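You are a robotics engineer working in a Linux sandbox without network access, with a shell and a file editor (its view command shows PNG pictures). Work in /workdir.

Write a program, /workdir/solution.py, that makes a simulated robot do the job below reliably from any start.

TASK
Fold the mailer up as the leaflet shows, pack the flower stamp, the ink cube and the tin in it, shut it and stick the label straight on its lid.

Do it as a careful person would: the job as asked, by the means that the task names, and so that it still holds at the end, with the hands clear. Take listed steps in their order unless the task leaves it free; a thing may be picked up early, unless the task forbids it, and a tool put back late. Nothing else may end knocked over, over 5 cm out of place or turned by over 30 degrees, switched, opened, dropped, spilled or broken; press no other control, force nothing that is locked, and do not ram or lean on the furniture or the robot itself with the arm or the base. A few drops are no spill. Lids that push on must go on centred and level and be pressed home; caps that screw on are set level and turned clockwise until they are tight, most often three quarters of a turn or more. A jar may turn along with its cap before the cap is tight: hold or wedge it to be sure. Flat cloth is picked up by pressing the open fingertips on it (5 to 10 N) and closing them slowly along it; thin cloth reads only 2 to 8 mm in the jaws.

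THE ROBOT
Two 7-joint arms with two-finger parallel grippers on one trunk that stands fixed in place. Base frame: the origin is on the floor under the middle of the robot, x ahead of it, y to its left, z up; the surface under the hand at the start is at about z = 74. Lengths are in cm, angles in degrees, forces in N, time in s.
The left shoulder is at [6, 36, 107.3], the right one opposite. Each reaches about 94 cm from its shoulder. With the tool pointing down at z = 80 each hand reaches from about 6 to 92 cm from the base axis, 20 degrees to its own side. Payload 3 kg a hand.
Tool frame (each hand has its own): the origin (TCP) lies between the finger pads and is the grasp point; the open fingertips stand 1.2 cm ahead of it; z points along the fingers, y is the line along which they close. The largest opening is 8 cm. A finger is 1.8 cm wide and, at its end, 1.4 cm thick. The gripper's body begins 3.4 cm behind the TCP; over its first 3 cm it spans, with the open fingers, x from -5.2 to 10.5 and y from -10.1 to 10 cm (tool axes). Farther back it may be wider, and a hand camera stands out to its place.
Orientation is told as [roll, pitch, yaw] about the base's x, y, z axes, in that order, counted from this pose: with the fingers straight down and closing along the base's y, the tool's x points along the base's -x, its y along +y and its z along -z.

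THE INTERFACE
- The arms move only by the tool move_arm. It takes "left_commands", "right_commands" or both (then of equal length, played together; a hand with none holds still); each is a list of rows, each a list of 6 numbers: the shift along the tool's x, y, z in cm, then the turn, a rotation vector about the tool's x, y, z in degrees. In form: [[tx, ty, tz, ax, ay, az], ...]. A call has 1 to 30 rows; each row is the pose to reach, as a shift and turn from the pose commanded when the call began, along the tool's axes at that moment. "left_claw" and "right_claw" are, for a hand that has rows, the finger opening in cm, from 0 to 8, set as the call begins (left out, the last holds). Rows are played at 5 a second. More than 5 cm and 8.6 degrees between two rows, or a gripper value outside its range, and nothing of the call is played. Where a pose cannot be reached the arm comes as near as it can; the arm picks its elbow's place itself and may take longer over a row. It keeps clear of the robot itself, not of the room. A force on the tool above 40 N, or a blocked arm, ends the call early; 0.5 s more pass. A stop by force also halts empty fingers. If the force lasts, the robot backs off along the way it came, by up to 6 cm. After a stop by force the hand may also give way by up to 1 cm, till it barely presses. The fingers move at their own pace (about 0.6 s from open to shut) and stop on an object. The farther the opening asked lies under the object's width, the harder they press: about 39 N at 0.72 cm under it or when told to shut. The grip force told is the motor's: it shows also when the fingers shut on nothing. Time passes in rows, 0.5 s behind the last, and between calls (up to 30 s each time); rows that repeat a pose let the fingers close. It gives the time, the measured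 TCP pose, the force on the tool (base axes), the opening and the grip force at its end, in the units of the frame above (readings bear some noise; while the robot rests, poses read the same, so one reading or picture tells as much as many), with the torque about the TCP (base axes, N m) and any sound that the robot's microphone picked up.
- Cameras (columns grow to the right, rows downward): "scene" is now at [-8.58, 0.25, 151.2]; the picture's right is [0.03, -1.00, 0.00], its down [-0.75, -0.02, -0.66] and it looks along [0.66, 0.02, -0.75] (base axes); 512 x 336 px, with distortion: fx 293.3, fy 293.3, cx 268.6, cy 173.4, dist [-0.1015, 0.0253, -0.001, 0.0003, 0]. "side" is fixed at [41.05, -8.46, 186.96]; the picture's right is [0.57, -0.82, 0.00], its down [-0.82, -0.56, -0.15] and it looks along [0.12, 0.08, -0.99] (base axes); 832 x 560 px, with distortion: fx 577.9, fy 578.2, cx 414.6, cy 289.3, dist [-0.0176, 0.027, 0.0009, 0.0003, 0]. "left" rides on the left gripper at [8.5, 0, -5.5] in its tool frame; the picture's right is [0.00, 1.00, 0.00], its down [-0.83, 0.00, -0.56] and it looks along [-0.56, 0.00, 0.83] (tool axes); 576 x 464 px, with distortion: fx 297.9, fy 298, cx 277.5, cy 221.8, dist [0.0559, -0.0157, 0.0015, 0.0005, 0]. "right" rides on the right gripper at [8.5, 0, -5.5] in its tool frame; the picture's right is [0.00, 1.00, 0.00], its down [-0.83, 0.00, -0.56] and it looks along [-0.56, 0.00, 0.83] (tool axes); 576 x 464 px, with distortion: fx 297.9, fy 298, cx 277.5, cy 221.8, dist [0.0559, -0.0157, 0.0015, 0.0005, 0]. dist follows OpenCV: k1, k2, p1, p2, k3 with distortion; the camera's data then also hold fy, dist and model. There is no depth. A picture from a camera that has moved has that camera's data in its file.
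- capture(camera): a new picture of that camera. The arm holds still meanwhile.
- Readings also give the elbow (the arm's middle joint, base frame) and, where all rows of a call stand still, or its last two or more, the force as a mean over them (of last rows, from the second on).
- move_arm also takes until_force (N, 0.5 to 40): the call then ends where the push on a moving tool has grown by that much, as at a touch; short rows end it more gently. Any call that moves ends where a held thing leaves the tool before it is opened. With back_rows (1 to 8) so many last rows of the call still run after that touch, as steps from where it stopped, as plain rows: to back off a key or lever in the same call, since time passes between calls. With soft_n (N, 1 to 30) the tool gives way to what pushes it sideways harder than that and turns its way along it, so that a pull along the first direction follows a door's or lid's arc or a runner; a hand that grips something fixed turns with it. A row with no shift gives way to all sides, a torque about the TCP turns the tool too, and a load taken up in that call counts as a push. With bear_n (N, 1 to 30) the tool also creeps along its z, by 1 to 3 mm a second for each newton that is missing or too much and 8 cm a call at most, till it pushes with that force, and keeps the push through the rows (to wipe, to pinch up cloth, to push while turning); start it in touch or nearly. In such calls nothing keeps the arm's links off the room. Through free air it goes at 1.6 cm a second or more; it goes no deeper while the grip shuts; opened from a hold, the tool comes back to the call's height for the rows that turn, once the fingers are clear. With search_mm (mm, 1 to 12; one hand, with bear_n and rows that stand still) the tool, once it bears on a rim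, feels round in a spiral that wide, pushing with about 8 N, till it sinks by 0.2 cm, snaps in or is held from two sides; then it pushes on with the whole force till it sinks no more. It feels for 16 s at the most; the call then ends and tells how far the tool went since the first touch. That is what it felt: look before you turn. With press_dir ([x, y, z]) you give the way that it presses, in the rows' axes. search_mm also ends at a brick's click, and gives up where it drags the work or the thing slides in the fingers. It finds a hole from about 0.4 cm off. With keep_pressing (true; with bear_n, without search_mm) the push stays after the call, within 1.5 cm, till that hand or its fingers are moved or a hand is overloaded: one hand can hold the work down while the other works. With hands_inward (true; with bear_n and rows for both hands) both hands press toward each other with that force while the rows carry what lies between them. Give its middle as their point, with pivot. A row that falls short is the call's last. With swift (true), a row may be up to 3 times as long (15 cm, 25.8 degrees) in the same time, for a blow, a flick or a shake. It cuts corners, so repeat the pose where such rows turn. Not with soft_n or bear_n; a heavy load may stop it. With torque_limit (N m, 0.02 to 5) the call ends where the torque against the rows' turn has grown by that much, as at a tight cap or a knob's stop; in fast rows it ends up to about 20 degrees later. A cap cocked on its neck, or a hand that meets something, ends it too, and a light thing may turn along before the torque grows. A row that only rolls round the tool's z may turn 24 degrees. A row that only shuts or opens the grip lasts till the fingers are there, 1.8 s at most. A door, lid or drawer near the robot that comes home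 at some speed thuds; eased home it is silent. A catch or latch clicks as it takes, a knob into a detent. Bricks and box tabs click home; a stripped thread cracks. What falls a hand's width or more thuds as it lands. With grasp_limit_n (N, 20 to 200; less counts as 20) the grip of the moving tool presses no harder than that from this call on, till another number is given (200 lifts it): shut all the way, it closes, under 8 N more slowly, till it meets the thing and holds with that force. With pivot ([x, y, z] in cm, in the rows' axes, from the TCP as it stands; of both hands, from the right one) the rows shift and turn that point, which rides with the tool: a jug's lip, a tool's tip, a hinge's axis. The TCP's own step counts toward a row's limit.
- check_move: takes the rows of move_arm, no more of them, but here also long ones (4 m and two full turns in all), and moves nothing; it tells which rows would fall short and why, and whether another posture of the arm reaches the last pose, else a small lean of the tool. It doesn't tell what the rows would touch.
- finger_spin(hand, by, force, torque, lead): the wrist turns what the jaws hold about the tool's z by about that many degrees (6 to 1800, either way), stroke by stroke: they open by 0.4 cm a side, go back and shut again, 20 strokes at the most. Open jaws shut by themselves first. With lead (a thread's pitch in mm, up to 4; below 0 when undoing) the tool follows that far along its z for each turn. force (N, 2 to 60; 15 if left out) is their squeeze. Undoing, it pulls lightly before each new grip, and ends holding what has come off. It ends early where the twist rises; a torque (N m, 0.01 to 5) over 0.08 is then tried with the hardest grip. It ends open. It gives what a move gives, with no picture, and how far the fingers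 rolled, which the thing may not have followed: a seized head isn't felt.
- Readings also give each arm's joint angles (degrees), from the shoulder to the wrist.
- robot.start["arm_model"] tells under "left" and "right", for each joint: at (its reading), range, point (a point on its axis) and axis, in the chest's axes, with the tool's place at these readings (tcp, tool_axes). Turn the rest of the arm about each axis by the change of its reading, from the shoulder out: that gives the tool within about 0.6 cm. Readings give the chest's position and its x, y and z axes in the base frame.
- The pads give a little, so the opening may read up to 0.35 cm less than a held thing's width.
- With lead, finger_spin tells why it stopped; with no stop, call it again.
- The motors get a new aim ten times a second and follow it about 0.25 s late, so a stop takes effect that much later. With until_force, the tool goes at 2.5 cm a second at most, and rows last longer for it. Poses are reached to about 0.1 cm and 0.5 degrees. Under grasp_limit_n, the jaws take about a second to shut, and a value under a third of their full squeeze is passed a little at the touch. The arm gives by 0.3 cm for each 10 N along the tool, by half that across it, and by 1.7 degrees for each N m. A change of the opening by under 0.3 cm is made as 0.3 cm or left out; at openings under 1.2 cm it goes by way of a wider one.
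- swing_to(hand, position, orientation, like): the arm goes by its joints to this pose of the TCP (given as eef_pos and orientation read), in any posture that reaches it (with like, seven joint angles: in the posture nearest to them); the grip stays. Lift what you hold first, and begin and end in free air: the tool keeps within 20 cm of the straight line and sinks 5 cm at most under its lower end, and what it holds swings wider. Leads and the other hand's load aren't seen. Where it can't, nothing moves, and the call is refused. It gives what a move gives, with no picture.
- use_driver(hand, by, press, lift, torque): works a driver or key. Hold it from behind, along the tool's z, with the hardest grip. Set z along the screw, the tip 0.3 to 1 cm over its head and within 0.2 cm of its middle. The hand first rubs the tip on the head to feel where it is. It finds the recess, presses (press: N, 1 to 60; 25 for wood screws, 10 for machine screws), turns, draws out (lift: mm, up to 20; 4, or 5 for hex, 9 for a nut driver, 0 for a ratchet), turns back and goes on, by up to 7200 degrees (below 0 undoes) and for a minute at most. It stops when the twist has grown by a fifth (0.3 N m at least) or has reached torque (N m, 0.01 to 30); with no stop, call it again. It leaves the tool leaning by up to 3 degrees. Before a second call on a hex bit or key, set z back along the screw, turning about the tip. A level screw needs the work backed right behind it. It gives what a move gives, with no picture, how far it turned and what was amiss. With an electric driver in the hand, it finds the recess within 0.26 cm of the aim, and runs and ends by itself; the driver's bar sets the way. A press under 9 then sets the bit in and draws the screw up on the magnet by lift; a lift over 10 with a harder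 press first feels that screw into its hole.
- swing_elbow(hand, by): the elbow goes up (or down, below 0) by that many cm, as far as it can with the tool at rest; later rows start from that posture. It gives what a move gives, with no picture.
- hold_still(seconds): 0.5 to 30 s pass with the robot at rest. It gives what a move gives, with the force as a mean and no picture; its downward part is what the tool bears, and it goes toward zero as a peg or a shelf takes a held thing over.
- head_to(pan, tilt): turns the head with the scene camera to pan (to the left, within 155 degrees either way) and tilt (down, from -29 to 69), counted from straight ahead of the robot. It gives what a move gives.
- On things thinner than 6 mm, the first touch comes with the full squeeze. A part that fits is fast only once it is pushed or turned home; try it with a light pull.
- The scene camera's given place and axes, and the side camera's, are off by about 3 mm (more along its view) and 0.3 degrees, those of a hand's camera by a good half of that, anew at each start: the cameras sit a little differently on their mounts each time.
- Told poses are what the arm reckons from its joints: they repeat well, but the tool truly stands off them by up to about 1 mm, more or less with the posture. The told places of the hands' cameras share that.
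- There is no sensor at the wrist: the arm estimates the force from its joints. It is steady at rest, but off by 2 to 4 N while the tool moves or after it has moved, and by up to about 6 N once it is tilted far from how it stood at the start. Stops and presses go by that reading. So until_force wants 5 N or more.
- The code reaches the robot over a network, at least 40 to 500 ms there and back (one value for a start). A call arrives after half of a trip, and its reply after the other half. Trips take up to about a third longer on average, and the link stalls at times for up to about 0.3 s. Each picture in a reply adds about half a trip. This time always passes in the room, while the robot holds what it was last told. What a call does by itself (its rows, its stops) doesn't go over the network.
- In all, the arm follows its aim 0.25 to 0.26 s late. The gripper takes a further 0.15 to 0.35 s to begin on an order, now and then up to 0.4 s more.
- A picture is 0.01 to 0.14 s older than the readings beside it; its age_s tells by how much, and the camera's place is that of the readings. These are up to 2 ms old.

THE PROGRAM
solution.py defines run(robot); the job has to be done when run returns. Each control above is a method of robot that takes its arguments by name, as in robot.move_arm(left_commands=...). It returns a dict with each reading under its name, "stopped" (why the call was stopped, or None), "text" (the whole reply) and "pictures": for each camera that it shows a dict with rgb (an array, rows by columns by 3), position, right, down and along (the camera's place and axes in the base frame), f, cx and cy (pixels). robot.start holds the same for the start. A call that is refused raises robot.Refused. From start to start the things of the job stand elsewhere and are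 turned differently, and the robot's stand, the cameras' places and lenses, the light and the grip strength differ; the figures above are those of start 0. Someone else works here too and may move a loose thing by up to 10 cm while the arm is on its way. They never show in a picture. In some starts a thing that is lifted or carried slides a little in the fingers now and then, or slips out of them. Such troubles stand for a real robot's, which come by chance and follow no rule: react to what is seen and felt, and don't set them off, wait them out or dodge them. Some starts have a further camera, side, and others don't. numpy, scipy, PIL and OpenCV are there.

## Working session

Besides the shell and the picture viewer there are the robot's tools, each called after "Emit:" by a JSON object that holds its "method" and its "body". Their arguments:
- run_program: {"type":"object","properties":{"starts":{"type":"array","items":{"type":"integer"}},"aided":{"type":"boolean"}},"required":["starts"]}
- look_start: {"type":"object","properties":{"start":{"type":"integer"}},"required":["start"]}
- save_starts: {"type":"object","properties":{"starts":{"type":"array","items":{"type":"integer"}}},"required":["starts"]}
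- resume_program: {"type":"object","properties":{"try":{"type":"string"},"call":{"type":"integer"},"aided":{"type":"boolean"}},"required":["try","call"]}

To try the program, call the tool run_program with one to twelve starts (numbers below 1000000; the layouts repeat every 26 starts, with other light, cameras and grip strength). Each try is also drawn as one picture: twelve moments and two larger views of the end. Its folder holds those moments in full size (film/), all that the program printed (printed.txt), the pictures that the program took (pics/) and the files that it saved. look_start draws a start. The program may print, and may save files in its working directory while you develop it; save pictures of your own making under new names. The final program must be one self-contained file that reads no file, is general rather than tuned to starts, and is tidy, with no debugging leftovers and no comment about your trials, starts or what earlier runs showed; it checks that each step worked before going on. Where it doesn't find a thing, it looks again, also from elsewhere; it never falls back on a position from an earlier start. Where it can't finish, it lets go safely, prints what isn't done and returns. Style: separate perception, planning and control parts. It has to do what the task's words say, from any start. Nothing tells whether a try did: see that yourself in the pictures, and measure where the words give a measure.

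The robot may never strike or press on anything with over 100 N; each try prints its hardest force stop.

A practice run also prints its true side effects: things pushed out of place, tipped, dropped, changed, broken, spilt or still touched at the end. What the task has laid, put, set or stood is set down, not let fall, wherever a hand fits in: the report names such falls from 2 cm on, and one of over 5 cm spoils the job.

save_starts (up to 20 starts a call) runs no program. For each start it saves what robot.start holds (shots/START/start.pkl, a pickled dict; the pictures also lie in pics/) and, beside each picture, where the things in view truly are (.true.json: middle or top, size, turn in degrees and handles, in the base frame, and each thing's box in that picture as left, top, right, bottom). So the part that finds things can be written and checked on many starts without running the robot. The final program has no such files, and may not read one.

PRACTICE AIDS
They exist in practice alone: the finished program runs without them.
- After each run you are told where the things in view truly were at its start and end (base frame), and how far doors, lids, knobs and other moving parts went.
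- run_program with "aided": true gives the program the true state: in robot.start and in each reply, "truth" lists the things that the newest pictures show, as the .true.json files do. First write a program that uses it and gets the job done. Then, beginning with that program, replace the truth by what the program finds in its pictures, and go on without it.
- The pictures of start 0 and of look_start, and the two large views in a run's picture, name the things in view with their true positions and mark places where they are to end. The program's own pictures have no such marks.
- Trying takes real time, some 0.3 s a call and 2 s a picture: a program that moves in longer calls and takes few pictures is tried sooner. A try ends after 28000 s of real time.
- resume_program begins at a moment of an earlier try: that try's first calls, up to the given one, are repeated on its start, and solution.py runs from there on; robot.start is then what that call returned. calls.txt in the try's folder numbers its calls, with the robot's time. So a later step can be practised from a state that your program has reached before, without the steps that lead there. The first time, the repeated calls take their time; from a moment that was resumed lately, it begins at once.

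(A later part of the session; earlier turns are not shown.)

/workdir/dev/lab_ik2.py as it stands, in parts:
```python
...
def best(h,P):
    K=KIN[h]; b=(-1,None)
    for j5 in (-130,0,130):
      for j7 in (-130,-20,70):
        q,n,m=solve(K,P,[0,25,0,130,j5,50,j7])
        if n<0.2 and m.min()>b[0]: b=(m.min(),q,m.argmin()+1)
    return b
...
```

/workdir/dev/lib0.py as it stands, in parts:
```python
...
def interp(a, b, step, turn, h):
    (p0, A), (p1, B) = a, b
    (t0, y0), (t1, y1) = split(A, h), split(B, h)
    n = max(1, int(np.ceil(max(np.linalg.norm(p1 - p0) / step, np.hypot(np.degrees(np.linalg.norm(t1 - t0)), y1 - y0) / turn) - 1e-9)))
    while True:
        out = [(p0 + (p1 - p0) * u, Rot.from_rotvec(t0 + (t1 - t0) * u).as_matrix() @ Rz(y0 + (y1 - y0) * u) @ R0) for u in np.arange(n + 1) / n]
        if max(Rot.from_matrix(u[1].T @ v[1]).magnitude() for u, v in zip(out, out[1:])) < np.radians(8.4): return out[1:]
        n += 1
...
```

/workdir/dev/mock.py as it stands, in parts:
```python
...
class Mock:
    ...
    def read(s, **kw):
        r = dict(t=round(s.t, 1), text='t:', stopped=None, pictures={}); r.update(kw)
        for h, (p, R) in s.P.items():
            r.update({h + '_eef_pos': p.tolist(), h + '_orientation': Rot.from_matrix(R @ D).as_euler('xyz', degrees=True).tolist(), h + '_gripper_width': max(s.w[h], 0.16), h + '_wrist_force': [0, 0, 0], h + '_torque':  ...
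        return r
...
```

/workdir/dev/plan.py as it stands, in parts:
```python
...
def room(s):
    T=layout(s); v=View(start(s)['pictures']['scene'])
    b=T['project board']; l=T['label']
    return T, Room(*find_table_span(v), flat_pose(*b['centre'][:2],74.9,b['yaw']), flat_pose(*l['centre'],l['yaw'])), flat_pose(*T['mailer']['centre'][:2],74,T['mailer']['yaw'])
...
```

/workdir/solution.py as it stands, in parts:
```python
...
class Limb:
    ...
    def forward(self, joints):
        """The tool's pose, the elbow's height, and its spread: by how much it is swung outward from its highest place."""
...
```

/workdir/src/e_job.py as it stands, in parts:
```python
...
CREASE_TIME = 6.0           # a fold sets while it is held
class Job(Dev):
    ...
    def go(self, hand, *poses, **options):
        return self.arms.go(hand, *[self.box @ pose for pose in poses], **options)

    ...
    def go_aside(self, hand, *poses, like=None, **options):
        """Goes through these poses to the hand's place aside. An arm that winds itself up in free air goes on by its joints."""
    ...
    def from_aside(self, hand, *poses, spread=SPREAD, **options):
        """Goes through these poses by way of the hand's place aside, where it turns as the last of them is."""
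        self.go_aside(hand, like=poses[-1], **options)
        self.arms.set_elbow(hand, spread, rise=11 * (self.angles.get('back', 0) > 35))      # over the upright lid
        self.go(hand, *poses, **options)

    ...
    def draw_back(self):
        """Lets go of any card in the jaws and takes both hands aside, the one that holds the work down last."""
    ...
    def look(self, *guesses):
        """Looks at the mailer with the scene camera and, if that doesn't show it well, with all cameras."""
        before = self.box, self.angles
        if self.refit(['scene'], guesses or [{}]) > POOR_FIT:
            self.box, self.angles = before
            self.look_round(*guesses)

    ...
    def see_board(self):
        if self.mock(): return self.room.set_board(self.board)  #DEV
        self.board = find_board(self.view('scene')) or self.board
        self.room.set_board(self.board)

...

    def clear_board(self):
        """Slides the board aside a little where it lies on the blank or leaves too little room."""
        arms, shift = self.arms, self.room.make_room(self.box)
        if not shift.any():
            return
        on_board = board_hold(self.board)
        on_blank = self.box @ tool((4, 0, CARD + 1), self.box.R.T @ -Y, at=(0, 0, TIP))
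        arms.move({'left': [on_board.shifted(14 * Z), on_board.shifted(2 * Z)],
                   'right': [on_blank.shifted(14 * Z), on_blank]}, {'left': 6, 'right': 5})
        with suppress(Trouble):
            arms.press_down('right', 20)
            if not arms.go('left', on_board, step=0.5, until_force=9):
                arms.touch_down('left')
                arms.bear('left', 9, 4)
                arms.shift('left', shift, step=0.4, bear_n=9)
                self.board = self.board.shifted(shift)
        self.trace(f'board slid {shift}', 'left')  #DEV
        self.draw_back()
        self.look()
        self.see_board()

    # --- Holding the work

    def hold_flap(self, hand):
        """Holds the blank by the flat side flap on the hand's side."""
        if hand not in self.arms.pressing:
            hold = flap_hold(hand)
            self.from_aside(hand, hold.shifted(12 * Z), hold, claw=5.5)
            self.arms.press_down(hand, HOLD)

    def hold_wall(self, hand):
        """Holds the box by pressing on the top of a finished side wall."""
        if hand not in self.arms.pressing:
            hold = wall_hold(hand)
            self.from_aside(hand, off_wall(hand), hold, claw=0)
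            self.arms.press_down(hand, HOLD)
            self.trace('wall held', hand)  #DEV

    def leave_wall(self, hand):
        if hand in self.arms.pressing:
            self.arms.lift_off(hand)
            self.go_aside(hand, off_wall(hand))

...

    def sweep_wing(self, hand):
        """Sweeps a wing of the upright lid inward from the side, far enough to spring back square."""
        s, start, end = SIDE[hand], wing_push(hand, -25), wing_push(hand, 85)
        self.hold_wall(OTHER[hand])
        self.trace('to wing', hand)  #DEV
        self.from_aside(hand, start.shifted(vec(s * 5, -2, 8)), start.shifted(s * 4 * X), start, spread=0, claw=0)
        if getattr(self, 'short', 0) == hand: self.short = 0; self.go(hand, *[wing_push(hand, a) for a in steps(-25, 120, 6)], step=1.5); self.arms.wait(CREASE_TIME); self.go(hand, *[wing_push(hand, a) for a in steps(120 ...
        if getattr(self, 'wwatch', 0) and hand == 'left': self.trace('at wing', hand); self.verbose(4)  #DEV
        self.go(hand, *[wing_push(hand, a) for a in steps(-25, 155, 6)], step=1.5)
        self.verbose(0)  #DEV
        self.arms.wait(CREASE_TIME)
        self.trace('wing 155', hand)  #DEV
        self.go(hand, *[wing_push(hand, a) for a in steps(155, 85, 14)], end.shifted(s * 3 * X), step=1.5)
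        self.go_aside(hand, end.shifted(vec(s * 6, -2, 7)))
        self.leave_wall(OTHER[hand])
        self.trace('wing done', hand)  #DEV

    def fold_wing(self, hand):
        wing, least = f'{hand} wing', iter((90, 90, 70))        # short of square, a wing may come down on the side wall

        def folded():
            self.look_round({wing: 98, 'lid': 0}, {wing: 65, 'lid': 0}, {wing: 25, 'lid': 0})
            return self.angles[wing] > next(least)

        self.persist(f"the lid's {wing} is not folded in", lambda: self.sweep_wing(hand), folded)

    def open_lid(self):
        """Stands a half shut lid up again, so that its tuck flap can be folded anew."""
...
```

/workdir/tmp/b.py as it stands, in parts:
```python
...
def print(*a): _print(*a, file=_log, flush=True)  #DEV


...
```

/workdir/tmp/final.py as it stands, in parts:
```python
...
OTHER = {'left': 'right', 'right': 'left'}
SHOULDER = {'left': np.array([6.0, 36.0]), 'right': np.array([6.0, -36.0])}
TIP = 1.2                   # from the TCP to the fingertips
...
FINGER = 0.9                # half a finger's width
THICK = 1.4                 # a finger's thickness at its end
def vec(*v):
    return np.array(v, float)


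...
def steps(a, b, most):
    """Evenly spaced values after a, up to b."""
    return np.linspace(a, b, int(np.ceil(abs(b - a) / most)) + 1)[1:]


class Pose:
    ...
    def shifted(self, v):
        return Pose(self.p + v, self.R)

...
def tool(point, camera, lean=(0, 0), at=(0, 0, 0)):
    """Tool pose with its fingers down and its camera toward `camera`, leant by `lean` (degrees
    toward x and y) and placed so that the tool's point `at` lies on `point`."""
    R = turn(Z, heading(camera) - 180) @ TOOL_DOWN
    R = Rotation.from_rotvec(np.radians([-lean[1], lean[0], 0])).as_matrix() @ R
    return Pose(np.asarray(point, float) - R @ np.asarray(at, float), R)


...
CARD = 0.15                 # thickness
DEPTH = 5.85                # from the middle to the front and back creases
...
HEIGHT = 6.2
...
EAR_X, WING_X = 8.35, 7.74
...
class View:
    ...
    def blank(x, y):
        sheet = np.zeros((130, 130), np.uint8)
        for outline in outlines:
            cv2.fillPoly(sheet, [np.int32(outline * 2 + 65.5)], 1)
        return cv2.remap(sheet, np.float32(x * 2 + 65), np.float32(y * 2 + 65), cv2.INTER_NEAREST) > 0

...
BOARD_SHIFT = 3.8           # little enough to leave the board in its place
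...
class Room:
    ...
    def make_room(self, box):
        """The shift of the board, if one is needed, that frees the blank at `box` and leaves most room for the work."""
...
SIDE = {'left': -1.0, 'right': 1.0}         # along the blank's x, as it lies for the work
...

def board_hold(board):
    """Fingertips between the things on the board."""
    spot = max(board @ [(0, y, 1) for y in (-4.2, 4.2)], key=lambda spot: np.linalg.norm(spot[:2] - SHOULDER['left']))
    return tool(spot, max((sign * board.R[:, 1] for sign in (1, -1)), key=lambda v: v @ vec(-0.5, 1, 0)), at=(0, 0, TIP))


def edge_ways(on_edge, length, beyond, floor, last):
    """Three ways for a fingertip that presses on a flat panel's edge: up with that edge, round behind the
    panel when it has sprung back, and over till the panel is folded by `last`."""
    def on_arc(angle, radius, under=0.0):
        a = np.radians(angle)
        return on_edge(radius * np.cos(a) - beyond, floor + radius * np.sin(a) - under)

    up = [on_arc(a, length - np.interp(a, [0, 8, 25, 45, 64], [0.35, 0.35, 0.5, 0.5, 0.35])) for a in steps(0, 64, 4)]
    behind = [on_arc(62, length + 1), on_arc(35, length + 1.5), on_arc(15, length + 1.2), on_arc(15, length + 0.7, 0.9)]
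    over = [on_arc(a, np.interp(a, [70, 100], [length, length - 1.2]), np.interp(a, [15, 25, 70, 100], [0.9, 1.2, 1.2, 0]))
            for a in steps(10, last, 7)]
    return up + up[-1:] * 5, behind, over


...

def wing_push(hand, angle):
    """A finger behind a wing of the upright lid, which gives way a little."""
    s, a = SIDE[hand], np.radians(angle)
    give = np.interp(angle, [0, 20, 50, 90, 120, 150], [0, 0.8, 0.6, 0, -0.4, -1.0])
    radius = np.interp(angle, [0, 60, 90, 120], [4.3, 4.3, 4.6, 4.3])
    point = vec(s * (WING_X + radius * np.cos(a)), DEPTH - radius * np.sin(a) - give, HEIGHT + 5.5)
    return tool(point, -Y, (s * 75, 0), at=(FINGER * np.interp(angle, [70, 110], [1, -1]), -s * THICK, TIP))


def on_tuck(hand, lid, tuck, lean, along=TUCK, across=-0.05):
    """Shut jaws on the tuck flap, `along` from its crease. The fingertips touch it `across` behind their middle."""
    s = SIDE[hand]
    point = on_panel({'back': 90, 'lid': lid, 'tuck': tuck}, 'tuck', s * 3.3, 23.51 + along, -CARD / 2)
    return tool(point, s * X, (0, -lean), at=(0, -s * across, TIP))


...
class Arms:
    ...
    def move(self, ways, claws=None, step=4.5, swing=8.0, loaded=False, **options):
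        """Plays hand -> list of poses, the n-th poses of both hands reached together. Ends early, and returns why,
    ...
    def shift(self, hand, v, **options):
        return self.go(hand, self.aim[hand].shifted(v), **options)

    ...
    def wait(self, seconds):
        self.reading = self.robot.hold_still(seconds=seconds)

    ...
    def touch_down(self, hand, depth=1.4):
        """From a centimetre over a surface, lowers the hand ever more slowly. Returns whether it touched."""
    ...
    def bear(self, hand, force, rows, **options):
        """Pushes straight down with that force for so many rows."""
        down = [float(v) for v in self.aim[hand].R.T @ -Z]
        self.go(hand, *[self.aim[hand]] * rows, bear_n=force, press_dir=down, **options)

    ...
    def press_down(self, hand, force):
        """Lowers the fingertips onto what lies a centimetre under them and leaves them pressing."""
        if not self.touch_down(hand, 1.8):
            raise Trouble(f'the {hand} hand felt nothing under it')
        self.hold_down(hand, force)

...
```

View /workdir/tmp/ww.png

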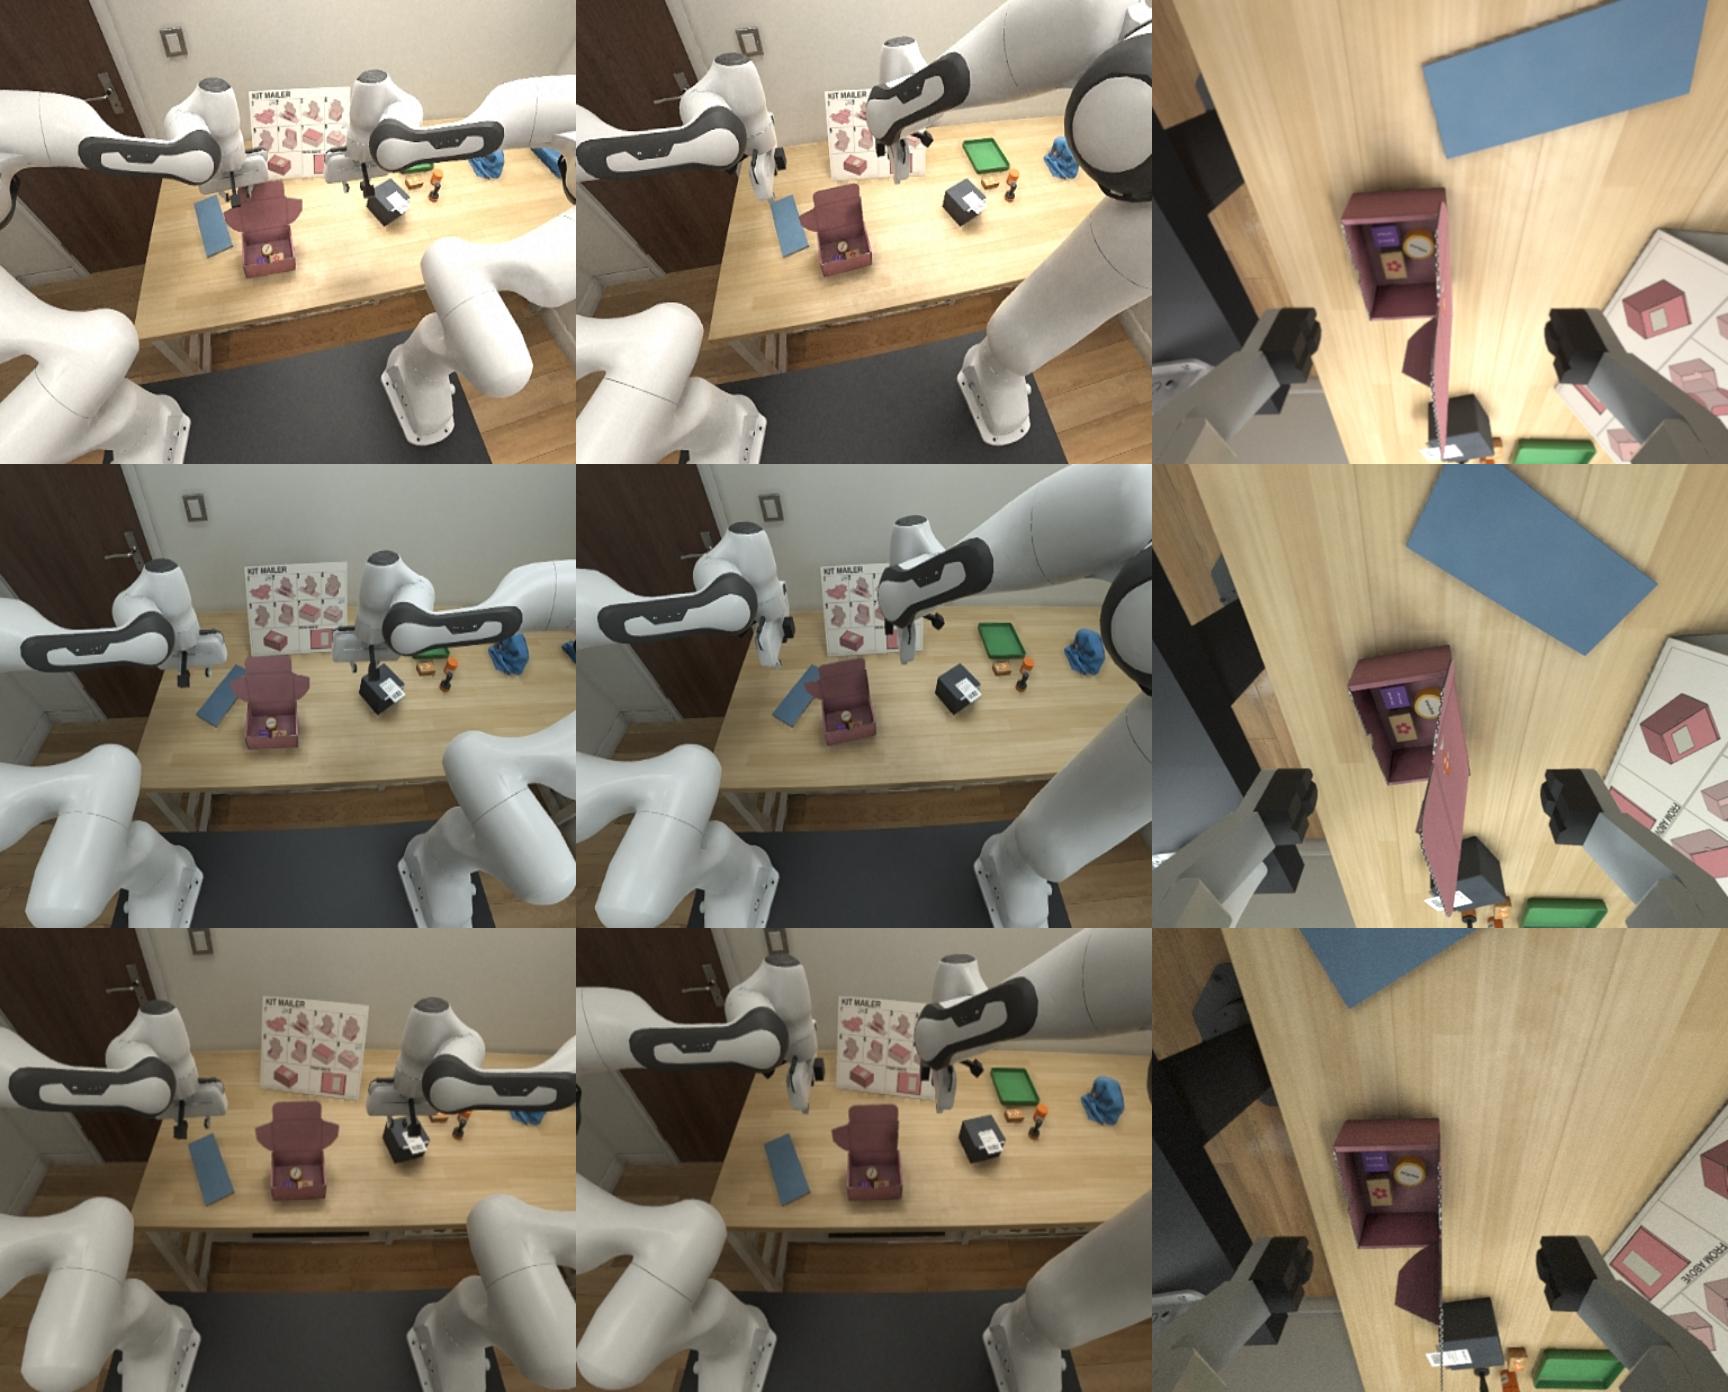

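```bash
cd /workdir && cp -r src tmp/src_082 && python3 - <<'E'
import re
def sub(f,a,b):
    s=open(f).read(); assert s.count(a)==1,(f,a[:50],s.count(a)); open(f,'w').write(s.replace(a,b))
import glob
def where(t): return [f for f in glob.glob('src/*.py') if t in open(f).read()][0]
f=where('def wing_push'); s=open(f).read()
a=s[s.index('def wing_push'):s.index('def on_tuck')]
sub(f,a,'''def wing_push(hand, angle, lid):
    """A finger behind a wing of the lid, which leans forward by `lid` and gives way a little. At first the finger
    pushes low down and far out, so that the wing's crease yields sooner than the lid's."""
    s, a, lean = SIDE[hand], np.radians(angle), np.radians(lid)
    give = np.interp(angle, [0, 20, 50, 90, 120, 150], [0, 0.8, 0.6, 0, -0.4, -1.0])
    radius = np.interp(angle, [35, 70, 90, 120], [4.9, 4.5, 4.6, 4.3])
    rise = np.interp(angle, [45, 85], [4.8, 5.5])
    point = vec(s * (WING_X + radius * np.cos(a)), DEPTH - radius * np.sin(a) - give - rise * np.sin(lean), HEIGHT + rise)
    return tool(point, -Y, (s * 75, 0), at=(FINGER * np.interp(angle, [70, 110], [1, -1]), -s * THICK, TIP))


''')
f=where('def board_hold'); s=open(f).read()
a=s[s.index('def board_hold'):s.index('def edge_ways')]
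sub(f,a,'''def board_holds(board):
    """Fingertips in either gap between the things on the board, first in the one that the arm reaches best."""
    spots = sorted(board @ [(0, y, 1) for y in (-4.2, 4.2)], key=lambda spot: -np.linalg.norm(spot[:2] - SHOULDER['left']))
    camera = max((sign * board.R[:, 1] for sign in (1, -1)), key=lambda v: v @ vec(-0.5, 1, 0))
    return [tool(spot, camera, at=(0, 0, TIP)) for spot in spots]


''')
f=where('def clear_board'); s=open(f).read()
a=s[s.index('    def clear_board'):s.index('    # --- Holding the work')]
sub(f,a,'''    def slide_board(self, gap, shift):
        """Draws the board along under the fingertips, unless they meet a thing on it. The other hand holds the blank."""
        arms, on_board = self.arms, board_holds(self.board)[gap]
        on_blank = self.box @ tool((4, 0, CARD + 1), self.box.R.T @ -Y, at=(0, 0, TIP))
        arms.move({'left': [on_board.shifted(14 * Z), on_board.shifted(2 * Z)],
                   'right': [on_blank.shifted(14 * Z), on_blank]}, {'left': 6, 'right': 5})
        arms.press_down('right', 20)
        if not arms.go('left', on_board, step=0.5, until_force=9):
            arms.touch_down('left')
            arms.bear('left', 9, 4)
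            arms.shift('left', shift, step=0.4, bear_n=9)
            self.board = self.board.shifted(shift)

    def clear_board(self):
        """Slides the board aside a little where it lies on the blank or leaves too little room."""
        goal = self.board.p + self.room.make_room(self.box)
        for gap in (0, 1, 0, 1):
            if np.linalg.norm(goal - self.board.p) < 0.7 * BOARD_SHIFT:
                return
            with suppress(Trouble):
                self.slide_board(gap, goal - self.board.p)
            self.draw_back()
            self.look()
            self.see_board()

''')
a=s[s.index('    def sweep_wing'):s.index('    def fold_wing')]
sub(f,a,'''    def lid_lean(self):
        return self.angles['back'] - 90 + self.angles.get('lid', 0)

    def sweep_wing(self, hand):
        """Sweeps a wing of the upright lid inward from the side, far enough to spring back square."""
        if self.lid_lean() > 16:
            self.angles.update(back=90, lid=self.lid_lean(), tuck=0)
            self.open_lid()
        s, lid = SIDE[hand], np.clip(self.lid_lean() - 2, 0, 20) * ('lid' in self.angles)
        start, end = wing_push(hand, -25, 0), wing_push(hand, 85, lid)
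        self.hold_wall(OTHER[hand])
        self.from_aside(hand, start.shifted(vec(s * 5, -2, 8)), start.shifted(s * 4 * X), start, spread=0, claw=0)
        self.go(hand, *[wing_push(hand, a, lid) for a in steps(-25, 155, 6)], step=1.5)
        self.arms.wait(CREASE_TIME)
        self.go(hand, *[wing_push(hand, a, lid) for a in steps(155, 85, 14)], end.shifted(s * 3 * X), step=1.5)
        self.go_aside(hand, end.shifted(vec(s * 6, -2, 7)))
        self.leave_wall(OTHER[hand])

''')
E
grep -n "wing_push\|board_hold" src/*.py; grep -n "fold_wing" -B6 -A6 src/e_job.py src/z_*.py | tail -50; grep -n "^def find_board" -A14 src/bb_see.py; ./final tmp/final.py; awk 'length>130' tmp/final.py; python3 - <<'E'
import numpy as np
g={}; exec(open('/workdir/tmp/final.py').read(),g)
print(g['PANELS']['right wing'][3], g['WING_X'], g['DEPTH'])
for a in (-25,0,20,45,70,90,155):
    p=g['wing_push']('right',a,0)
    tips=p@[(0,y,1.2) for y in(-1.4,1.4)]
    body=p@[(x,y,z) for x in(-5.2,10.5) for y in(-10.1,10) for z in (-3.4,-6.4)]
    print(a,tips.round(2).tolist(),'body low',body[:,2].min().round(2))
E
cat build | head -30; grep -h -o "look .* [LR]w=.*" runs/07[79]_start*/log.txt | head -12 | cut -c1-200
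```

```text
src/bd_poses.py:39:def board_holds(board):
src/bd_poses.py:236:def wing_push(hand, angle, lid):
src/e_job.py:151:        arms, on_board = self.arms, board_holds(self.board)[gap]
src/e_job.py:698:        start, end = wing_push(hand, -25, 0), wing_push(hand, 85, lid)
src/e_job.py:701:        self.go(hand, *[wing_push(hand, a, lid) for a in steps(-25, 155, 6)], step=1.5)
src/e_job.py:703:        self.go(hand, *[wing_push(hand, a, lid) for a in steps(155, 85, 14)], end.shifted(s * 3 * X), step=1.5)
src/e_job.py-701-        self.go(hand, *[wing_push(hand, a, lid) for a in steps(-25, 155, 6)], step=1.5)
src/e_job.py-702-        self.arms.wait(CREASE_TIME)
src/e_job.py-703-        self.go(hand, *[wing_push(hand, a, lid) for a in steps(155, 85, 14)], end.shifted(s * 3 * X), step=1.5)
src/e_job.py-704-        self.go_aside(hand, end.shifted(vec(s * 6, -2, 7)))
src/e_job.py-705-        self.leave_wall(OTHER[hand])
src/e_job.py-706-
src/e_job.py:707:    def fold_wing(self, hand):
src/e_job.py-708-        wing, least = f'{hand} wing', iter((90, 90, 70))        # short of square, a wing may come down on the side wall
src/e_job.py-709-
src/e_job.py-710-        def folded():
src/e_job.py-711-            self.look_round({wing: 98, 'lid': 0}, {wing: 65, 'lid': 0}, {wing: 25, 'lid': 0})
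src/e_job.py-712-            return self.angles[wing] > next(least)
src/e_job.py-713-
--
src/e_job.py-933-        self.items = 0  #DEV
src/e_job.py-934-        self.go_aside('left')
src/e_job.py-935-        self.look()
src/e_job.py-936-
src/e_job.py-937-    def shut(self):
src/e_job.py-938-        self.move_box('right', self.room.places()[1])
src/e_job.py:939:        self.fold_wing('right')
src/e_job.py:940:        self.fold_wing('left')
src/e_job.py-941-        self.shut_lid()
src/e_job.py-942-
src/e_job.py-943-    def stick_label(self):
src/e_job.py-944-        grasp = self.fetch_label()
src/e_job.py-945-        self.lay_label(grasp)
src/e_job.py-946-        self.check_label(OTHER[grasp.hand])
103:def find_board(scene):
104-    tones, places = scene.from_above(BOARD_TOP, (57, 25), (35, 45), 0.4)
105-    contrast, place, yaw = best_match(hue_near(tones, BLUE, 14), places, rectangle(BOARD_SIZE),
106-                                      rectangle(np.add(BOARD_SIZE, 4)), 17, range(0, 180, 4))
107-    return flat_pose(*place, BOARD_TOP, yaw) if contrast > 0.3 else None
108-
109-
110-def find_fed_label(scene):
111-    """The label on its dark feeder, its y pointing away from its free end."""
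112-    tones, places = scene.from_above(LABEL_HEIGHT, (57, -35), 33, 0.3)
113-    contrast, place, yaw = best_match(np.clip(tones[..., 2], -60, 40), places, rectangle(LABEL_SIZE),
114-                                      rectangle((10, 10), (0, FEEDER_BEHIND)), 11, range(-150, -29, 4))
115-    return flat_pose(*place, LABEL_HEIGHT, yaw) if contrast > 50 else None
116-
117-
[(7.74, 12.2), (9.0, 12.55), (10.5, 13.45), (12.0, 15.0), (13.2, 17.15), (13.2, 21.1), (7.74, 23.05)] 7.74 5.85
-25 [[12.18, 8.82, 11.0], [11.46, 8.82, 13.7]] body low 3.79
0 [[12.64, 6.75, 11.0], [11.92, 6.75, 13.7]] body low 3.79
20 [[12.34, 4.27, 11.0], [11.62, 4.27, 13.7]] body low 3.79
45 [[11.12, 2.73, 11.0], [10.4, 2.73, 13.7]] body low 3.79
70 [[9.28, 2.22, 11.44], [8.55, 2.22, 14.14]] body low 4.22
90 [[7.74, 1.25, 11.7], [7.02, 1.25, 14.4]] body low 4.49
155 [[3.84, 4.13, 11.7], [3.12, 4.13, 14.4]] body low 4.49
#!/usr/bin/env python3
import sys; sys.path.insert(0, '/workdir/dev')
from layouts import layout
S = {None: []}; keys = [None]
for a in sys.argv[1:]:
    if a[0] == '<':     # <run_start:call,run_start:call  following stages apply to these resumed moments
        keys = []
        for b in a[1:].split(','):
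            run, call = b.split(':'); st = [x for x in map(eval, open(f'/workdir/runs/{run}/states.txt')) if x[0] == int(call)][-1]
            t = [float(l.split()[1]) for l in open(f'/workdir/runs/{run}/calls.txt') if l.split()[0] == call][0]
            keys.append(t); S.setdefault(t, [f'!job.restore({st[0]}, {st[2]})'])
    elif a[0] == '@': keys = [int(n) for n in a[1:].split(',')]
    else:
        for k in keys: S.setdefault(k, []).extend("survey clear_board raise_front place_blank raise_back stand_walls fold_side('left') move_box('left',job.room.places()[1]) fold_side('right') pack move_box('right',job.room.places()[1]) fold_wing('right') fold_wing('left') shut_lid stick_label".split() if a == 'all' else [a])
C = {n: [*layout(n)['mailer']['centre'][:2], layout(n)['mailer']['yaw']] for n in S if type(n) is int}
open('/workdir/solution.py', 'w').write(''.join(open(f'/workdir/src/{f}.py').read() for f in 'a_geo b_blank bb_see bc_plan bd_poses c_ctrl d_truth e_job z_run'.split()) + f'STAGES = {S}\nCENTRES = {C}\n')
look 32 err [0.15 0.33] 0.3 B=92/89 lid=0/3 Rw=97/99
look 35 err [0.13 0.27] -0.1 B=91/89 Lw=107/100 lid=0/2
look 31 err [-0.06  0.19] 0.3 B=91/89 lid=3/4 Rw=99/99
look 34 err [-0.14  0.12] 0.2 B=91/89 Lw=97/100 lid=3/4
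look 33 err [-0.09  0.09] 0.9 B=90/89 lid=3/2 Rw=101/99
look 36 err [-0.06  0.07] 0.5 B=90/90 Lw=96/99 lid=2/2
look 34 err [-0.08  0.23] 0.0 B=91/89 lid=3/3 Rw=100/99
look 37 err [-0.06  0.21] 0.1 B=90/90 Lw=98/100 lid=3/3
look 33 err [ 0.01 -0.07] 0.8 B=88/89 lid=1/-1 Rw=103/95
look 36 err [ 0.01 -0.09] 0.7 B=89/89 Lw=103/100 lid=3/2
look 36 err [-0.29  0.19] 0.4 B=91/89 lid=3/4 Rw=103/99
look 39 err [-0.23  0.09] 0.2 B=91/89 Lw=105/100 lid=2/2
```

```bash
cd /workdir && sed -i "s/np.clip(self.lid_lean() - 2, 0, 20)/np.clip(self.lid_lean() - 3, 0, 20)/" src/e_job.py && python3 - <<'E'
f='src/e_job.py'; s=open(f).read()
a="""        return self.angles['back'] - 90 + self.angles.get('lid', 0)
"""
b="""        \"\"\"How far the open lid was seen to lean forward.\"\"\"
        return self.angles['back'] - 90 + self.angles['lid'] if 'lid' in self.angles else 0
"""
assert a in s; s=s.replace(a,b).replace(" * ('lid' in self.angles)",""); open(f,'w').write(s)
E
grep -n "'lid'" src/e_job.py | head -5; ./build survey clear_board && python3 -m py_compile solution.py
```

```text
691:        return self.angles['back'] - 90 + self.angles['lid'] if 'lid' in self.angles else 0
712:            self.look_round({wing: 98, 'lid': 0}, {wing: 65, 'lid': 0}, {wing: 25, 'lid': 0})
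719:        start, *way = opening_way('left', self.angles['lid'], self.angles['tuck'])
728:        self.look_round(*[{'lid': a, 'tuck': b} for a, b in ((10, 45), (10, 5), (40, 45))])
731:        lid, tuck = self.angles['lid'], self.angles['tuck']
```

Emit:
{"method": "run_program", "body": {"starts": [7822,7811,7809], "aided": true}}

```text
start 7822: the program ran to its end; ended at 35 s after 25 calls; force stops 0; side effects: none; picture: runs/083_start7822/film.png
truly, at the start (base frame, cm): mailer middle [56.2, -0.7, 74.1], turned -118.0 degrees; flower stamp middle [47.9, 22.8, 75.9], turned 90.0 degrees; mailer inside top [56.6, -0.9, 74.2], turned -118.0 degrees; ink cube middle [56.2, 22.2, 75.9], turned 80.0 degrees; tin middle [64.5, 21.6, 76.0], turned 86.0 degrees; label middle [72.1, -39.9, 81.5], turned -57.0 degrees; project board middle [56.2, 22.2, 74.6], turned 86.0 degrees; mailer right inner wall middle [47.7, -16.9, 74.1], turned to 0.0 degrees (shut 90.0, open 0.0); mailer right wall top middle [49.2, -14.0, 74.1], turned to 0.0 degrees (shut 90.0, open 0.0); mailer right outer wall middle [50.8, -11.0, 74.1], turned to -0.0 degrees (shut 90.0, open 0.0); mailer left front ear middle [53.6, 13.1, 74.1], turned to -0.0 degrees (shut 90.0, open 0.0); mailer right back ear middle [58.9, -14.5, 74.1], turned to -0.0 degrees (shut 90.0, open 0.0); mailer left inner wall middle [64.8, 15.5, 74.1], turned to 0.0 degrees (shut 90.0, open 0.0); mailer left wall top middle [63.3, 12.6, 74.1], turned to 0.0 degrees (shut 90.0, open 0.0); mailer left outer wall middle [61.7, 9.7, 74.1], turned to -0.1 degrees (shut 90.0, open 0.0); mailer right front ear middle [43.3, -6.2, 74.1], turned to 0.0 degrees (shut 90.0, open 0.0)
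truly, at the end (base frame, cm): mailer middle [56.3, -0.7, 74.1], turned -118.0 degrees; flower stamp middle [49.3, 26.2, 75.9], turned 90.0 degrees; mailer inside top [56.6, -0.8, 74.2], turned -118.0 degrees; ink cube middle [57.5, 25.7, 75.9], turned 80.0 degrees; tin middle [62.8, 25.1, 75.9], turned 87.0 degrees; label middle [72.1, -39.9, 81.5], turned -57.0 degrees; project board middle [57.5, 25.6, 74.5], turned 86.0 degrees; mailer left front ear middle [53.6, 13.1, 74.1], turned to 0.0 degrees (shut 90.0, open 0.0); mailer left inner wall middle [64.8, 15.5, 74.1], turned to -0.0 degrees (shut 90.0, open 0.0); mailer right inner wall middle [47.7, -16.8, 74.1], turned to -0.0 degrees (shut 90.0, open 0.0); mailer right back ear middle [58.9, -14.4, 74.1], turned to 0.0 degrees (shut 90.0, open 0.0); mailer right lid wing middle [67.4, -18.0, 74.1], turned to 0.0 degrees (shut 90.0, open 0.0); mailer left wall top middle [63.3, 12.6, 74.1], turned to -0.1 degrees (shut 90.0, open 0.0); mailer right wall top middle [49.2, -13.9, 74.1], turned to -0.0 degrees (shut 90.0, open 0.0); label feeder middle [75.8, -37.6, 77.7], turned -57.0 degrees; mailer left outer wall middle [61.7, 9.7, 74.1], turned to 0.0 degrees (shut 90.0, open 0.0)
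truly, parts that move: mailer right inner wall turns from 90 (shut) to 0 (open) degrees: 0 at the start, 0 to 0 on the way, -0 at the end; mailer right wall top turns from 90 (shut) to 0 (open) degrees: 0 at the start, 0 to 0 on the way, -0 at the end; mailer right outer wall turns from 90 (shut) to 0 (open) degrees: -0 at the start, -0 to -0 on the way, 0 at the end; mailer left front ear turns from 90 (shut) to 0 (open) degrees: -0 at the start, -0 to -0 on the way, 0 at the end; mailer right back ear turns from 90 (shut) to 0 (open) degrees: -0 at the start, -0 to -0 on the way, 0 at the end; mailer left inner wall turns from 90 (shut) to 0 (open) degrees: 0 at the start, 0 to 0 on the way, -0 at the end; mailer left wall top turns from 90 (shut) to 0 (open) degrees: 0 at the start, -0.1 to 0 on the way, -0.1 at the end; mailer left outer wall turns from 90 (shut) to 0 (open) degrees: -0.1 at the start, -0.1 to 0 on the way, 0 at the end

start 7811: the program ran to its end; ended at 49 s after 25 calls; force stops 0; side effects: none; picture: runs/083_start7811/film.png
truly, at the start (base frame, cm): mailer middle [43.7, -7.0, 74.1], turned -127.0 degrees; flower stamp middle [53.0, 17.3, 75.9], turned 110.0 degrees; mailer inside top [44.0, -7.2, 74.2], turned -127.0 degrees; ink cube middle [61.0, 19.5, 75.9], turned 100.0 degrees; tin middle [69.0, 21.8, 75.8], turned 106.0 degrees; label middle [53.5, -49.6, 81.5], turned -68.0 degrees; project board middle [61.0, 19.5, 74.6], turned 106.0 degrees; mailer lid middle [57.9, -17.7, 74.1], turned to 0.1 degrees (shut 90.0, open 0.0); mailer right lid wing middle [51.9, -25.8, 74.1], turned to -0.0 degrees (shut 90.0, open 0.0); mailer tuck flap middle [64.7, -22.8, 74.1], turned to 0.0 degrees (shut 90.0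, open 0.0); mailer back wall middle [50.8, -12.4, 74.1], turned to -0.1 degrees (shut 90.0, open 0.0); mailer right back ear middle [44.1, -21.0, 74.1], turned to -0.0 degrees (shut 90.0, open 0.0); mailer left lid wing middle [64.1, -9.7, 74.1], turned to -0.0 degrees (shut 90.0, open 0.0); mailer left inner wall middle [54.7, 7.7, 74.1], turned to -0.0 degrees (shut 90.0, open 0.0); mailer left back ear middle [57.3, -3.5, 74.1], turned to -0.0 degrees (shut 90.0, open 0.0); mailer left wall top middle [52.7, 5.0, 74.1], turned to -0.1 degrees (shut 90.0, open 0.0)
truly, at the end (base frame, cm): mailer middle [43.7, -6.9, 74.1], turned -127.0 degrees; flower stamp middle [55.5, 20.0, 75.8], turned 110.0 degrees; mailer inside top [44.0, -7.2, 74.2], turned -127.0 degrees; ink cube middle [63.5, 22.3, 75.8], turned 100.0 degrees; tin middle [71.5, 24.5, 75.7], turned 106.0 degrees; label middle [53.5, -49.6, 81.5], turned -68.0 degrees; label feeder middle [57.5, -47.9, 77.7], turned -68.0 degrees; mailer right lid wing middle [51.9, -25.8, 74.1], turned to -0.0 degrees (shut 90.0, open 0.0); project board middle [63.5, 22.3, 74.4], turned 106.0 degrees; mailer right back ear middle [44.1, -21.0, 74.1], turned to 0.0 degrees (shut 90.0, open 0.0); mailer left front ear middle [43.2, 7.1, 74.1], turned to 0.0 degrees (shut 90.0, open 0.0); mailer left inner wall middle [54.7, 7.7, 74.1], turned to -0.1 degrees (shut 90.0, open 0.0); mailer left wall top middle [52.7, 5.1, 74.1], turned to -0.1 degrees (shut 90.0, open 0.0); mailer left outer wall middle [50.7, 2.4, 74.1], turned to 0.1 degrees (shut 90.0, open 0.0); mailer lid middle [57.9, -17.7, 74.1], turned to 0.0 degrees (shut 90.0, open 0.0); mailer right inner wall middle [32.6, -21.5, 74.1], turned to -0.0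 degrees (shut 90.0, open 0.0)
truly, parts that move: mailer lid turns from 90 (shut) to 0 (open) degrees: 0.1 at the start, 0 to 0.1 on the way, 0 at the end; mailer right lid wing turns from 90 (shut) to 0 (open) degrees: -0 at the start, -0 to -0 on the way, -0 at the end; mailer tuck flap turns from 90 (shut) to 0 (open) degrees: 0 at the start, 0 to 0 on the way, 0 at the end; mailer back wall turns from 90 (shut) to 0 (open) degrees: -0.1 at the start, -0.1 to -0 on the way, -0 at the end; mailer right back ear turns from 90 (shut) to 0 (open) degrees: -0 at the start, -0 to -0 on the way, 0 at the end; mailer left lid wing turns from 90 (shut) to 0 (open) degrees: -0 at the start, -0 to -0 on the way, -0 at the end; mailer left inner wall turns from 90 (shut) to 0 (open) degrees: -0 at the start, -0.1 to -0 on the way, -0.1 at the end; mailer left back ear turns from 90 (shut) to 0 (open) degrees: -0 at the start, -0 to -0 on the way, 0 at the end

start 7809: the program ran to its end; ended at 40 s after 27 calls; force stops 1, the hardest at 40 N; side effects: none; picture: runs/083_start7809/film.png
truly, at the start (base frame, cm): mailer middle [43.2, 7.6, 74.1], turned -64.0 degrees; flower stamp middle [51.9, 34.4, 75.9], turned -73.0 degrees; mailer inside top [43.6, 7.8, 74.2], turned -64.0 degrees; ink cube middle [43.8, 32.5, 75.9], turned -83.0 degrees; tin middle [35.7, 30.6, 75.9], turned -77.0 degrees; label middle [52.8, -28.7, 81.5], turned -84.0 degrees; mailer right back ear middle [55.9, 1.6, 74.1], turned to -0.0 degrees (shut 90.0, open 0.0); mailer right wall top middle [49.8, -5.9, 74.1], turned to 0.0 degrees (shut 90.0, open 0.0); mailer right outer wall middle [48.4, -2.9, 74.1], turned to -0.0 degrees (shut 90.0, open 0.0); mailer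 right inner wall middle [51.3, -8.9, 74.1], turned to 0.0 degrees (shut 90.0, open 0.0); mailer right lid wing middle [63.8, 6.4, 74.1], turned to 0.0 degrees (shut 90.0, open 0.0); mailer back wall middle [51.3, 11.5, 74.1], turned to 0.0 degrees (shut 90.0, open 0.0); mailer right front ear middle [40.1, -6.1, 74.1], turned to -0.0 degrees (shut 90.0, open 0.0); project board middle [43.8, 32.5, 74.6], turned -77.0 degrees; mailer lid middle [59.2, 15.4, 74.1], turned to 0.0 degrees (shut 90.0, open 0.0); label feeder middle [57.0, -28.2, 77.7], turned -84.0 degrees
truly, at the end (base frame, cm): mailer middle [43.3, 7.7, 74.1], turned -64.0 degrees; flower stamp middle [52.0, 37.7, 75.8], turned -72.0 degrees; mailer inside top [43.7, 7.8, 74.2], turned -64.0 degrees; ink cube middle [44.0, 35.7, 75.8], turned -82.0 degrees; tin middle [35.9, 33.8, 75.7], turned -76.0 degrees; label middle [52.8, -28.7, 81.5], turned -84.0 degrees; label feeder middle [57.0, -28.2, 77.7], turned -84.0 degrees; project board middle [44.0, 35.7, 74.4], turned -76.0 degrees; mailer right inner wall middle [51.3, -8.8, 74.1], turned to -0.0 degrees (shut 90.0, open 0.0); mailer left lid wing middle [55.0, 24.6, 74.1], turned to 0.0 degrees (shut 90.0, open 0.0); mailer left back ear middle [46.4, 21.3, 74.1], turned to 0.0 degrees (shut 90.0, open 0.0); mailer right wall top middle [49.9, -5.9, 74.1], turned to -0.0 degrees (shut 90.0, open 0.0); mailer right front ear middle [40.2, -6.0, 74.1], turned to 0.0 degrees (shut 90.0, open 0.0); mailer left inner wall middle [35.3, 24.1, 74.1], turned to 0.1 degrees (shut 90.0, open 0.0); mailer right outer wall middle [48.4, -2.9, 74.1], turned to 0.0 degrees (shut 90.0, open 0.0); mailer left wall top middle [36.7, 21.2, 74.1], turned to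 -0.1 degrees (shut 90.0, open 0.0)
truly, parts that move: mailer right back ear turns from 90 (shut) to 0 (open) degrees: -0 at the start, -0 to -0 on the way, 0 at the end; mailer right wall top turns from 90 (shut) to 0 (open) degrees: 0 at the start, 0 to 0 on the way, -0 at the end; mailer right outer wall turns from 90 (shut) to 0 (open) degrees: -0 at the start, -0 to -0 on the way, 0 at the end; mailer right inner wall turns from 90 (shut) to 0 (open) degrees: 0 at the start, 0 to 0 on the way, -0 at the end; mailer right lid wing turns from 90 (shut) to 0 (open) degrees: 0 at the start, 0 to 0 on the way, 0 at the end; mailer back wall turns from 90 (shut) to 0 (open) degrees: 0 at the start, 0 to 0 on the way, -0 at the end; mailer right front ear turns from 90 (shut) to 0 (open) degrees: -0 at the start, -0 to -0 on the way, 0 at the end; mailer lid turns from 90 (shut) to 0 (open) degrees: 0 at the start, 0 to 0 on the way, 0 at the end
```

```bash
cd /workdir; for d in runs/083_*; do echo $d; wc -l < $d/calls.txt; tail -8 $d/log.txt | cut -c1-150; done; ./final; awk 'length>130' solution.py; python3 -m py_compile solution.py; diff tmp/final_082.py solution.py | grep '^>' ; cat > tmp/wmock.py <<'E'
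import numpy as np
g={}; exec(open('/workdir/solution.py').read(),g)
class A:
    def wait(self,t): pass
J=[v for k,v in g.items() if isinstance(v,type) and hasattr(v,'sweep_wing')][0]
for ang in ({'back':90},{'back':90.5,'lid':5.9},{'back':101,'lid':9.3}):
    j=J.__new__(J); j.angles=dict(ang); j.arms=A(); log=[]
    for n in ('hold_wall','from_aside','go','go_aside','leave_wall'): setattr(j,n,lambda *a,n=n,**k: log.append((n,len(a))))
    j.look_round=lambda *gs: j.angles.update(lid=6,tuck=1)
    j.sweep_wing('left'); print(j.angles,log)
E
python3 tmp/wmock.py
```

```text
runs/083_start7809
27
== survey call 0
   look 3 err [-0.02 -0.16] -0.1 
== clear_board call 10
   >> 30.7 c18 ['stopped in row 1 (right hand):  40 N ; ']
   mismatch [0.026]
   look 8 err [ 0.05 -0.21] 0.0 
== end call 27
runs/083_start7811
25
== survey call 0
   look 3 err [ 0.05 -0.05] -0.1 
== clear_board call 10
   mismatch [0.041]
   look 8 err [0.04 0.05] 0.2 
== end call 25
runs/083_start7822
25
== survey call 0
   look 3 err [-0.11  0.21] 0.2 
== clear_board call 10
   mismatch [0.024]
   look 8 err [-0.08  0.14] 0.3 
== end call 25
> def board_holds(board):
>     """Fingertips in either gap between the things on the board, first in the one that the arm reaches best."""
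>     spots = sorted(board @ [(0, y, 1) for y in (-4.2, 4.2)], key=lambda spot: -np.linalg.norm(spot[:2] - SHOULDER['left']))
>     camera = max((sign * board.R[:, 1] for sign in (1, -1)), key=lambda v: v @ vec(-0.5, 1, 0))
>     return [tool(spot, camera, at=(0, 0, TIP)) for spot in spots]
> def wing_push(hand, angle, lid):
>     """A finger behind a wing of the lid, which leans forward by `lid` and gives way a little. At first the finger
>     pushes low down and far out, so that the wing's crease yields sooner than the lid's."""
>     s, a, lean = SIDE[hand], np.radians(angle), np.radians(lid)
>     radius = np.interp(angle, [35, 70, 90, 120], [4.9, 4.5, 4.6, 4.3])
>     rise = np.interp(angle, [45, 85], [4.8, 5.5])
>     point = vec(s * (WING_X + radius * np.cos(a)), DEPTH - radius * np.sin(a) - give - rise * np.sin(lean), HEIGHT + rise)
>     def slide_board(self, gap, shift):
>         """Draws the board along under the fingertips, unless they meet a thing on it. The other hand holds the blank."""
>         arms, on_board = self.arms, board_holds(self.board)[gap]
>         arms.press_down('right', 20)
>         if not arms.go('left', on_board, step=0.5, until_force=9):
>             arms.touch_down('left')
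>             arms.bear('left', 9, 4)
>             arms.shift('left', shift, step=0.4, bear_n=9)
>             self.board = self.board.shifted(shift)
> 
>     def clear_board(self):
>         """Slides the board aside a little where it lies on the blank or leaves too little room."""
>         goal = self.board.p + self.room.make_room(self.box)
>         for gap in (0, 1, 0, 1):
>             if np.linalg.norm(goal - self.board.p) < 0.7 * BOARD_SHIFT:
>                 return
>             with suppress(Trouble):
>                 self.slide_board(gap, goal - self.board.p)
>             self.draw_back()
>             self.look()
>             self.see_board()
>     def lid_lean(self):
>         """How far the open lid was seen to lean forward."""
>         return self.angles['back'] - 90 + self.angles['lid'] if 'lid' in self.angles else 0
> 
>         if self.lid_lean() > 16:
>             self.angles.update(back=90, lid=self.lid_lean(), tuck=0)
>             self.open_lid()
>         s, lid = SIDE[hand], np.clip(self.lid_lean() - 3, 0, 20)
>         start, end = wing_push(hand, -25, 0), wing_push(hand, 85, lid)
>         self.go(hand, *[wing_push(hand, a, lid) for a in steps(-25, 155, 6)], step=1.5)
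>         self.go(hand, *[wing_push(hand, a, lid) for a in steps(155, 85, 14)], end.shifted(s * 3 * X), step=1.5)
{'back': 90} [('hold_wall', 1), ('from_aside', 4), ('go', 31), ('go', 7), ('go_aside', 2), ('leave_wall', 1)]
{'back': 90.5, 'lid': 5.9} [('hold_wall', 1), ('from_aside', 4), ('go', 31), ('go', 7), ('go_aside', 2), ('leave_wall', 1)]
{'back': 90, 'lid': 6, 'tuck': 1} [('hold_wall', 1), ('from_aside', 4), ('go', 9), ('go', 7), ('hold_wall', 1), ('from_aside', 4), ('go', 31), ('go', 7), ('go_aside', 2), ('leave_wall', 1)]
```

```bash
cd /workdir && cp solution.py tmp/final_084.py && grep -c -i -E "#DEV|truth|STAGES" solution.py; tail -32 solution.py
```

```text
0
        self.fold_wing('left')
        self.shut_lid()

    def stick_label(self):
        grasp = self.fetch_label()
        self.lay_label(grasp)
        self.check_label(OTHER[grasp.hand])

    def give_up(self):
        """Sets down what the left hand may carry, and takes both hands off the work."""
        arms = self.arms
        if any(self.has(name) for name in ITEMS) and arms.gripping('left'):
            arms.shift('left', (TABLE + 1.9 - arms.aim['left'].p[2]) * Z, step=0.5, until_force=8)
            arms.grip('left', arms.opening('left') + 1.5)
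        if self.box is not None:
            self.draw_back()


def run(robot):
    job = Job(robot)
    steps_left = {'fold the mailer': job.fold_mailer, 'pack it': job.pack, 'shut it': job.shut,
                  'stick the label on': job.stick_label}
    try:
        for name, step in list(steps_left.items()):
            step()
            del steps_left[name]
    except (Trouble, robot.Refused) as trouble:
        print(f'Stopped: {trouble}. Not done: {", ".join(steps_left)}.')
        with suppress(Trouble, robot.Refused):
            job.give_up()
    else:
        print('The mailer is folded, packed, shut and labelled.')
```

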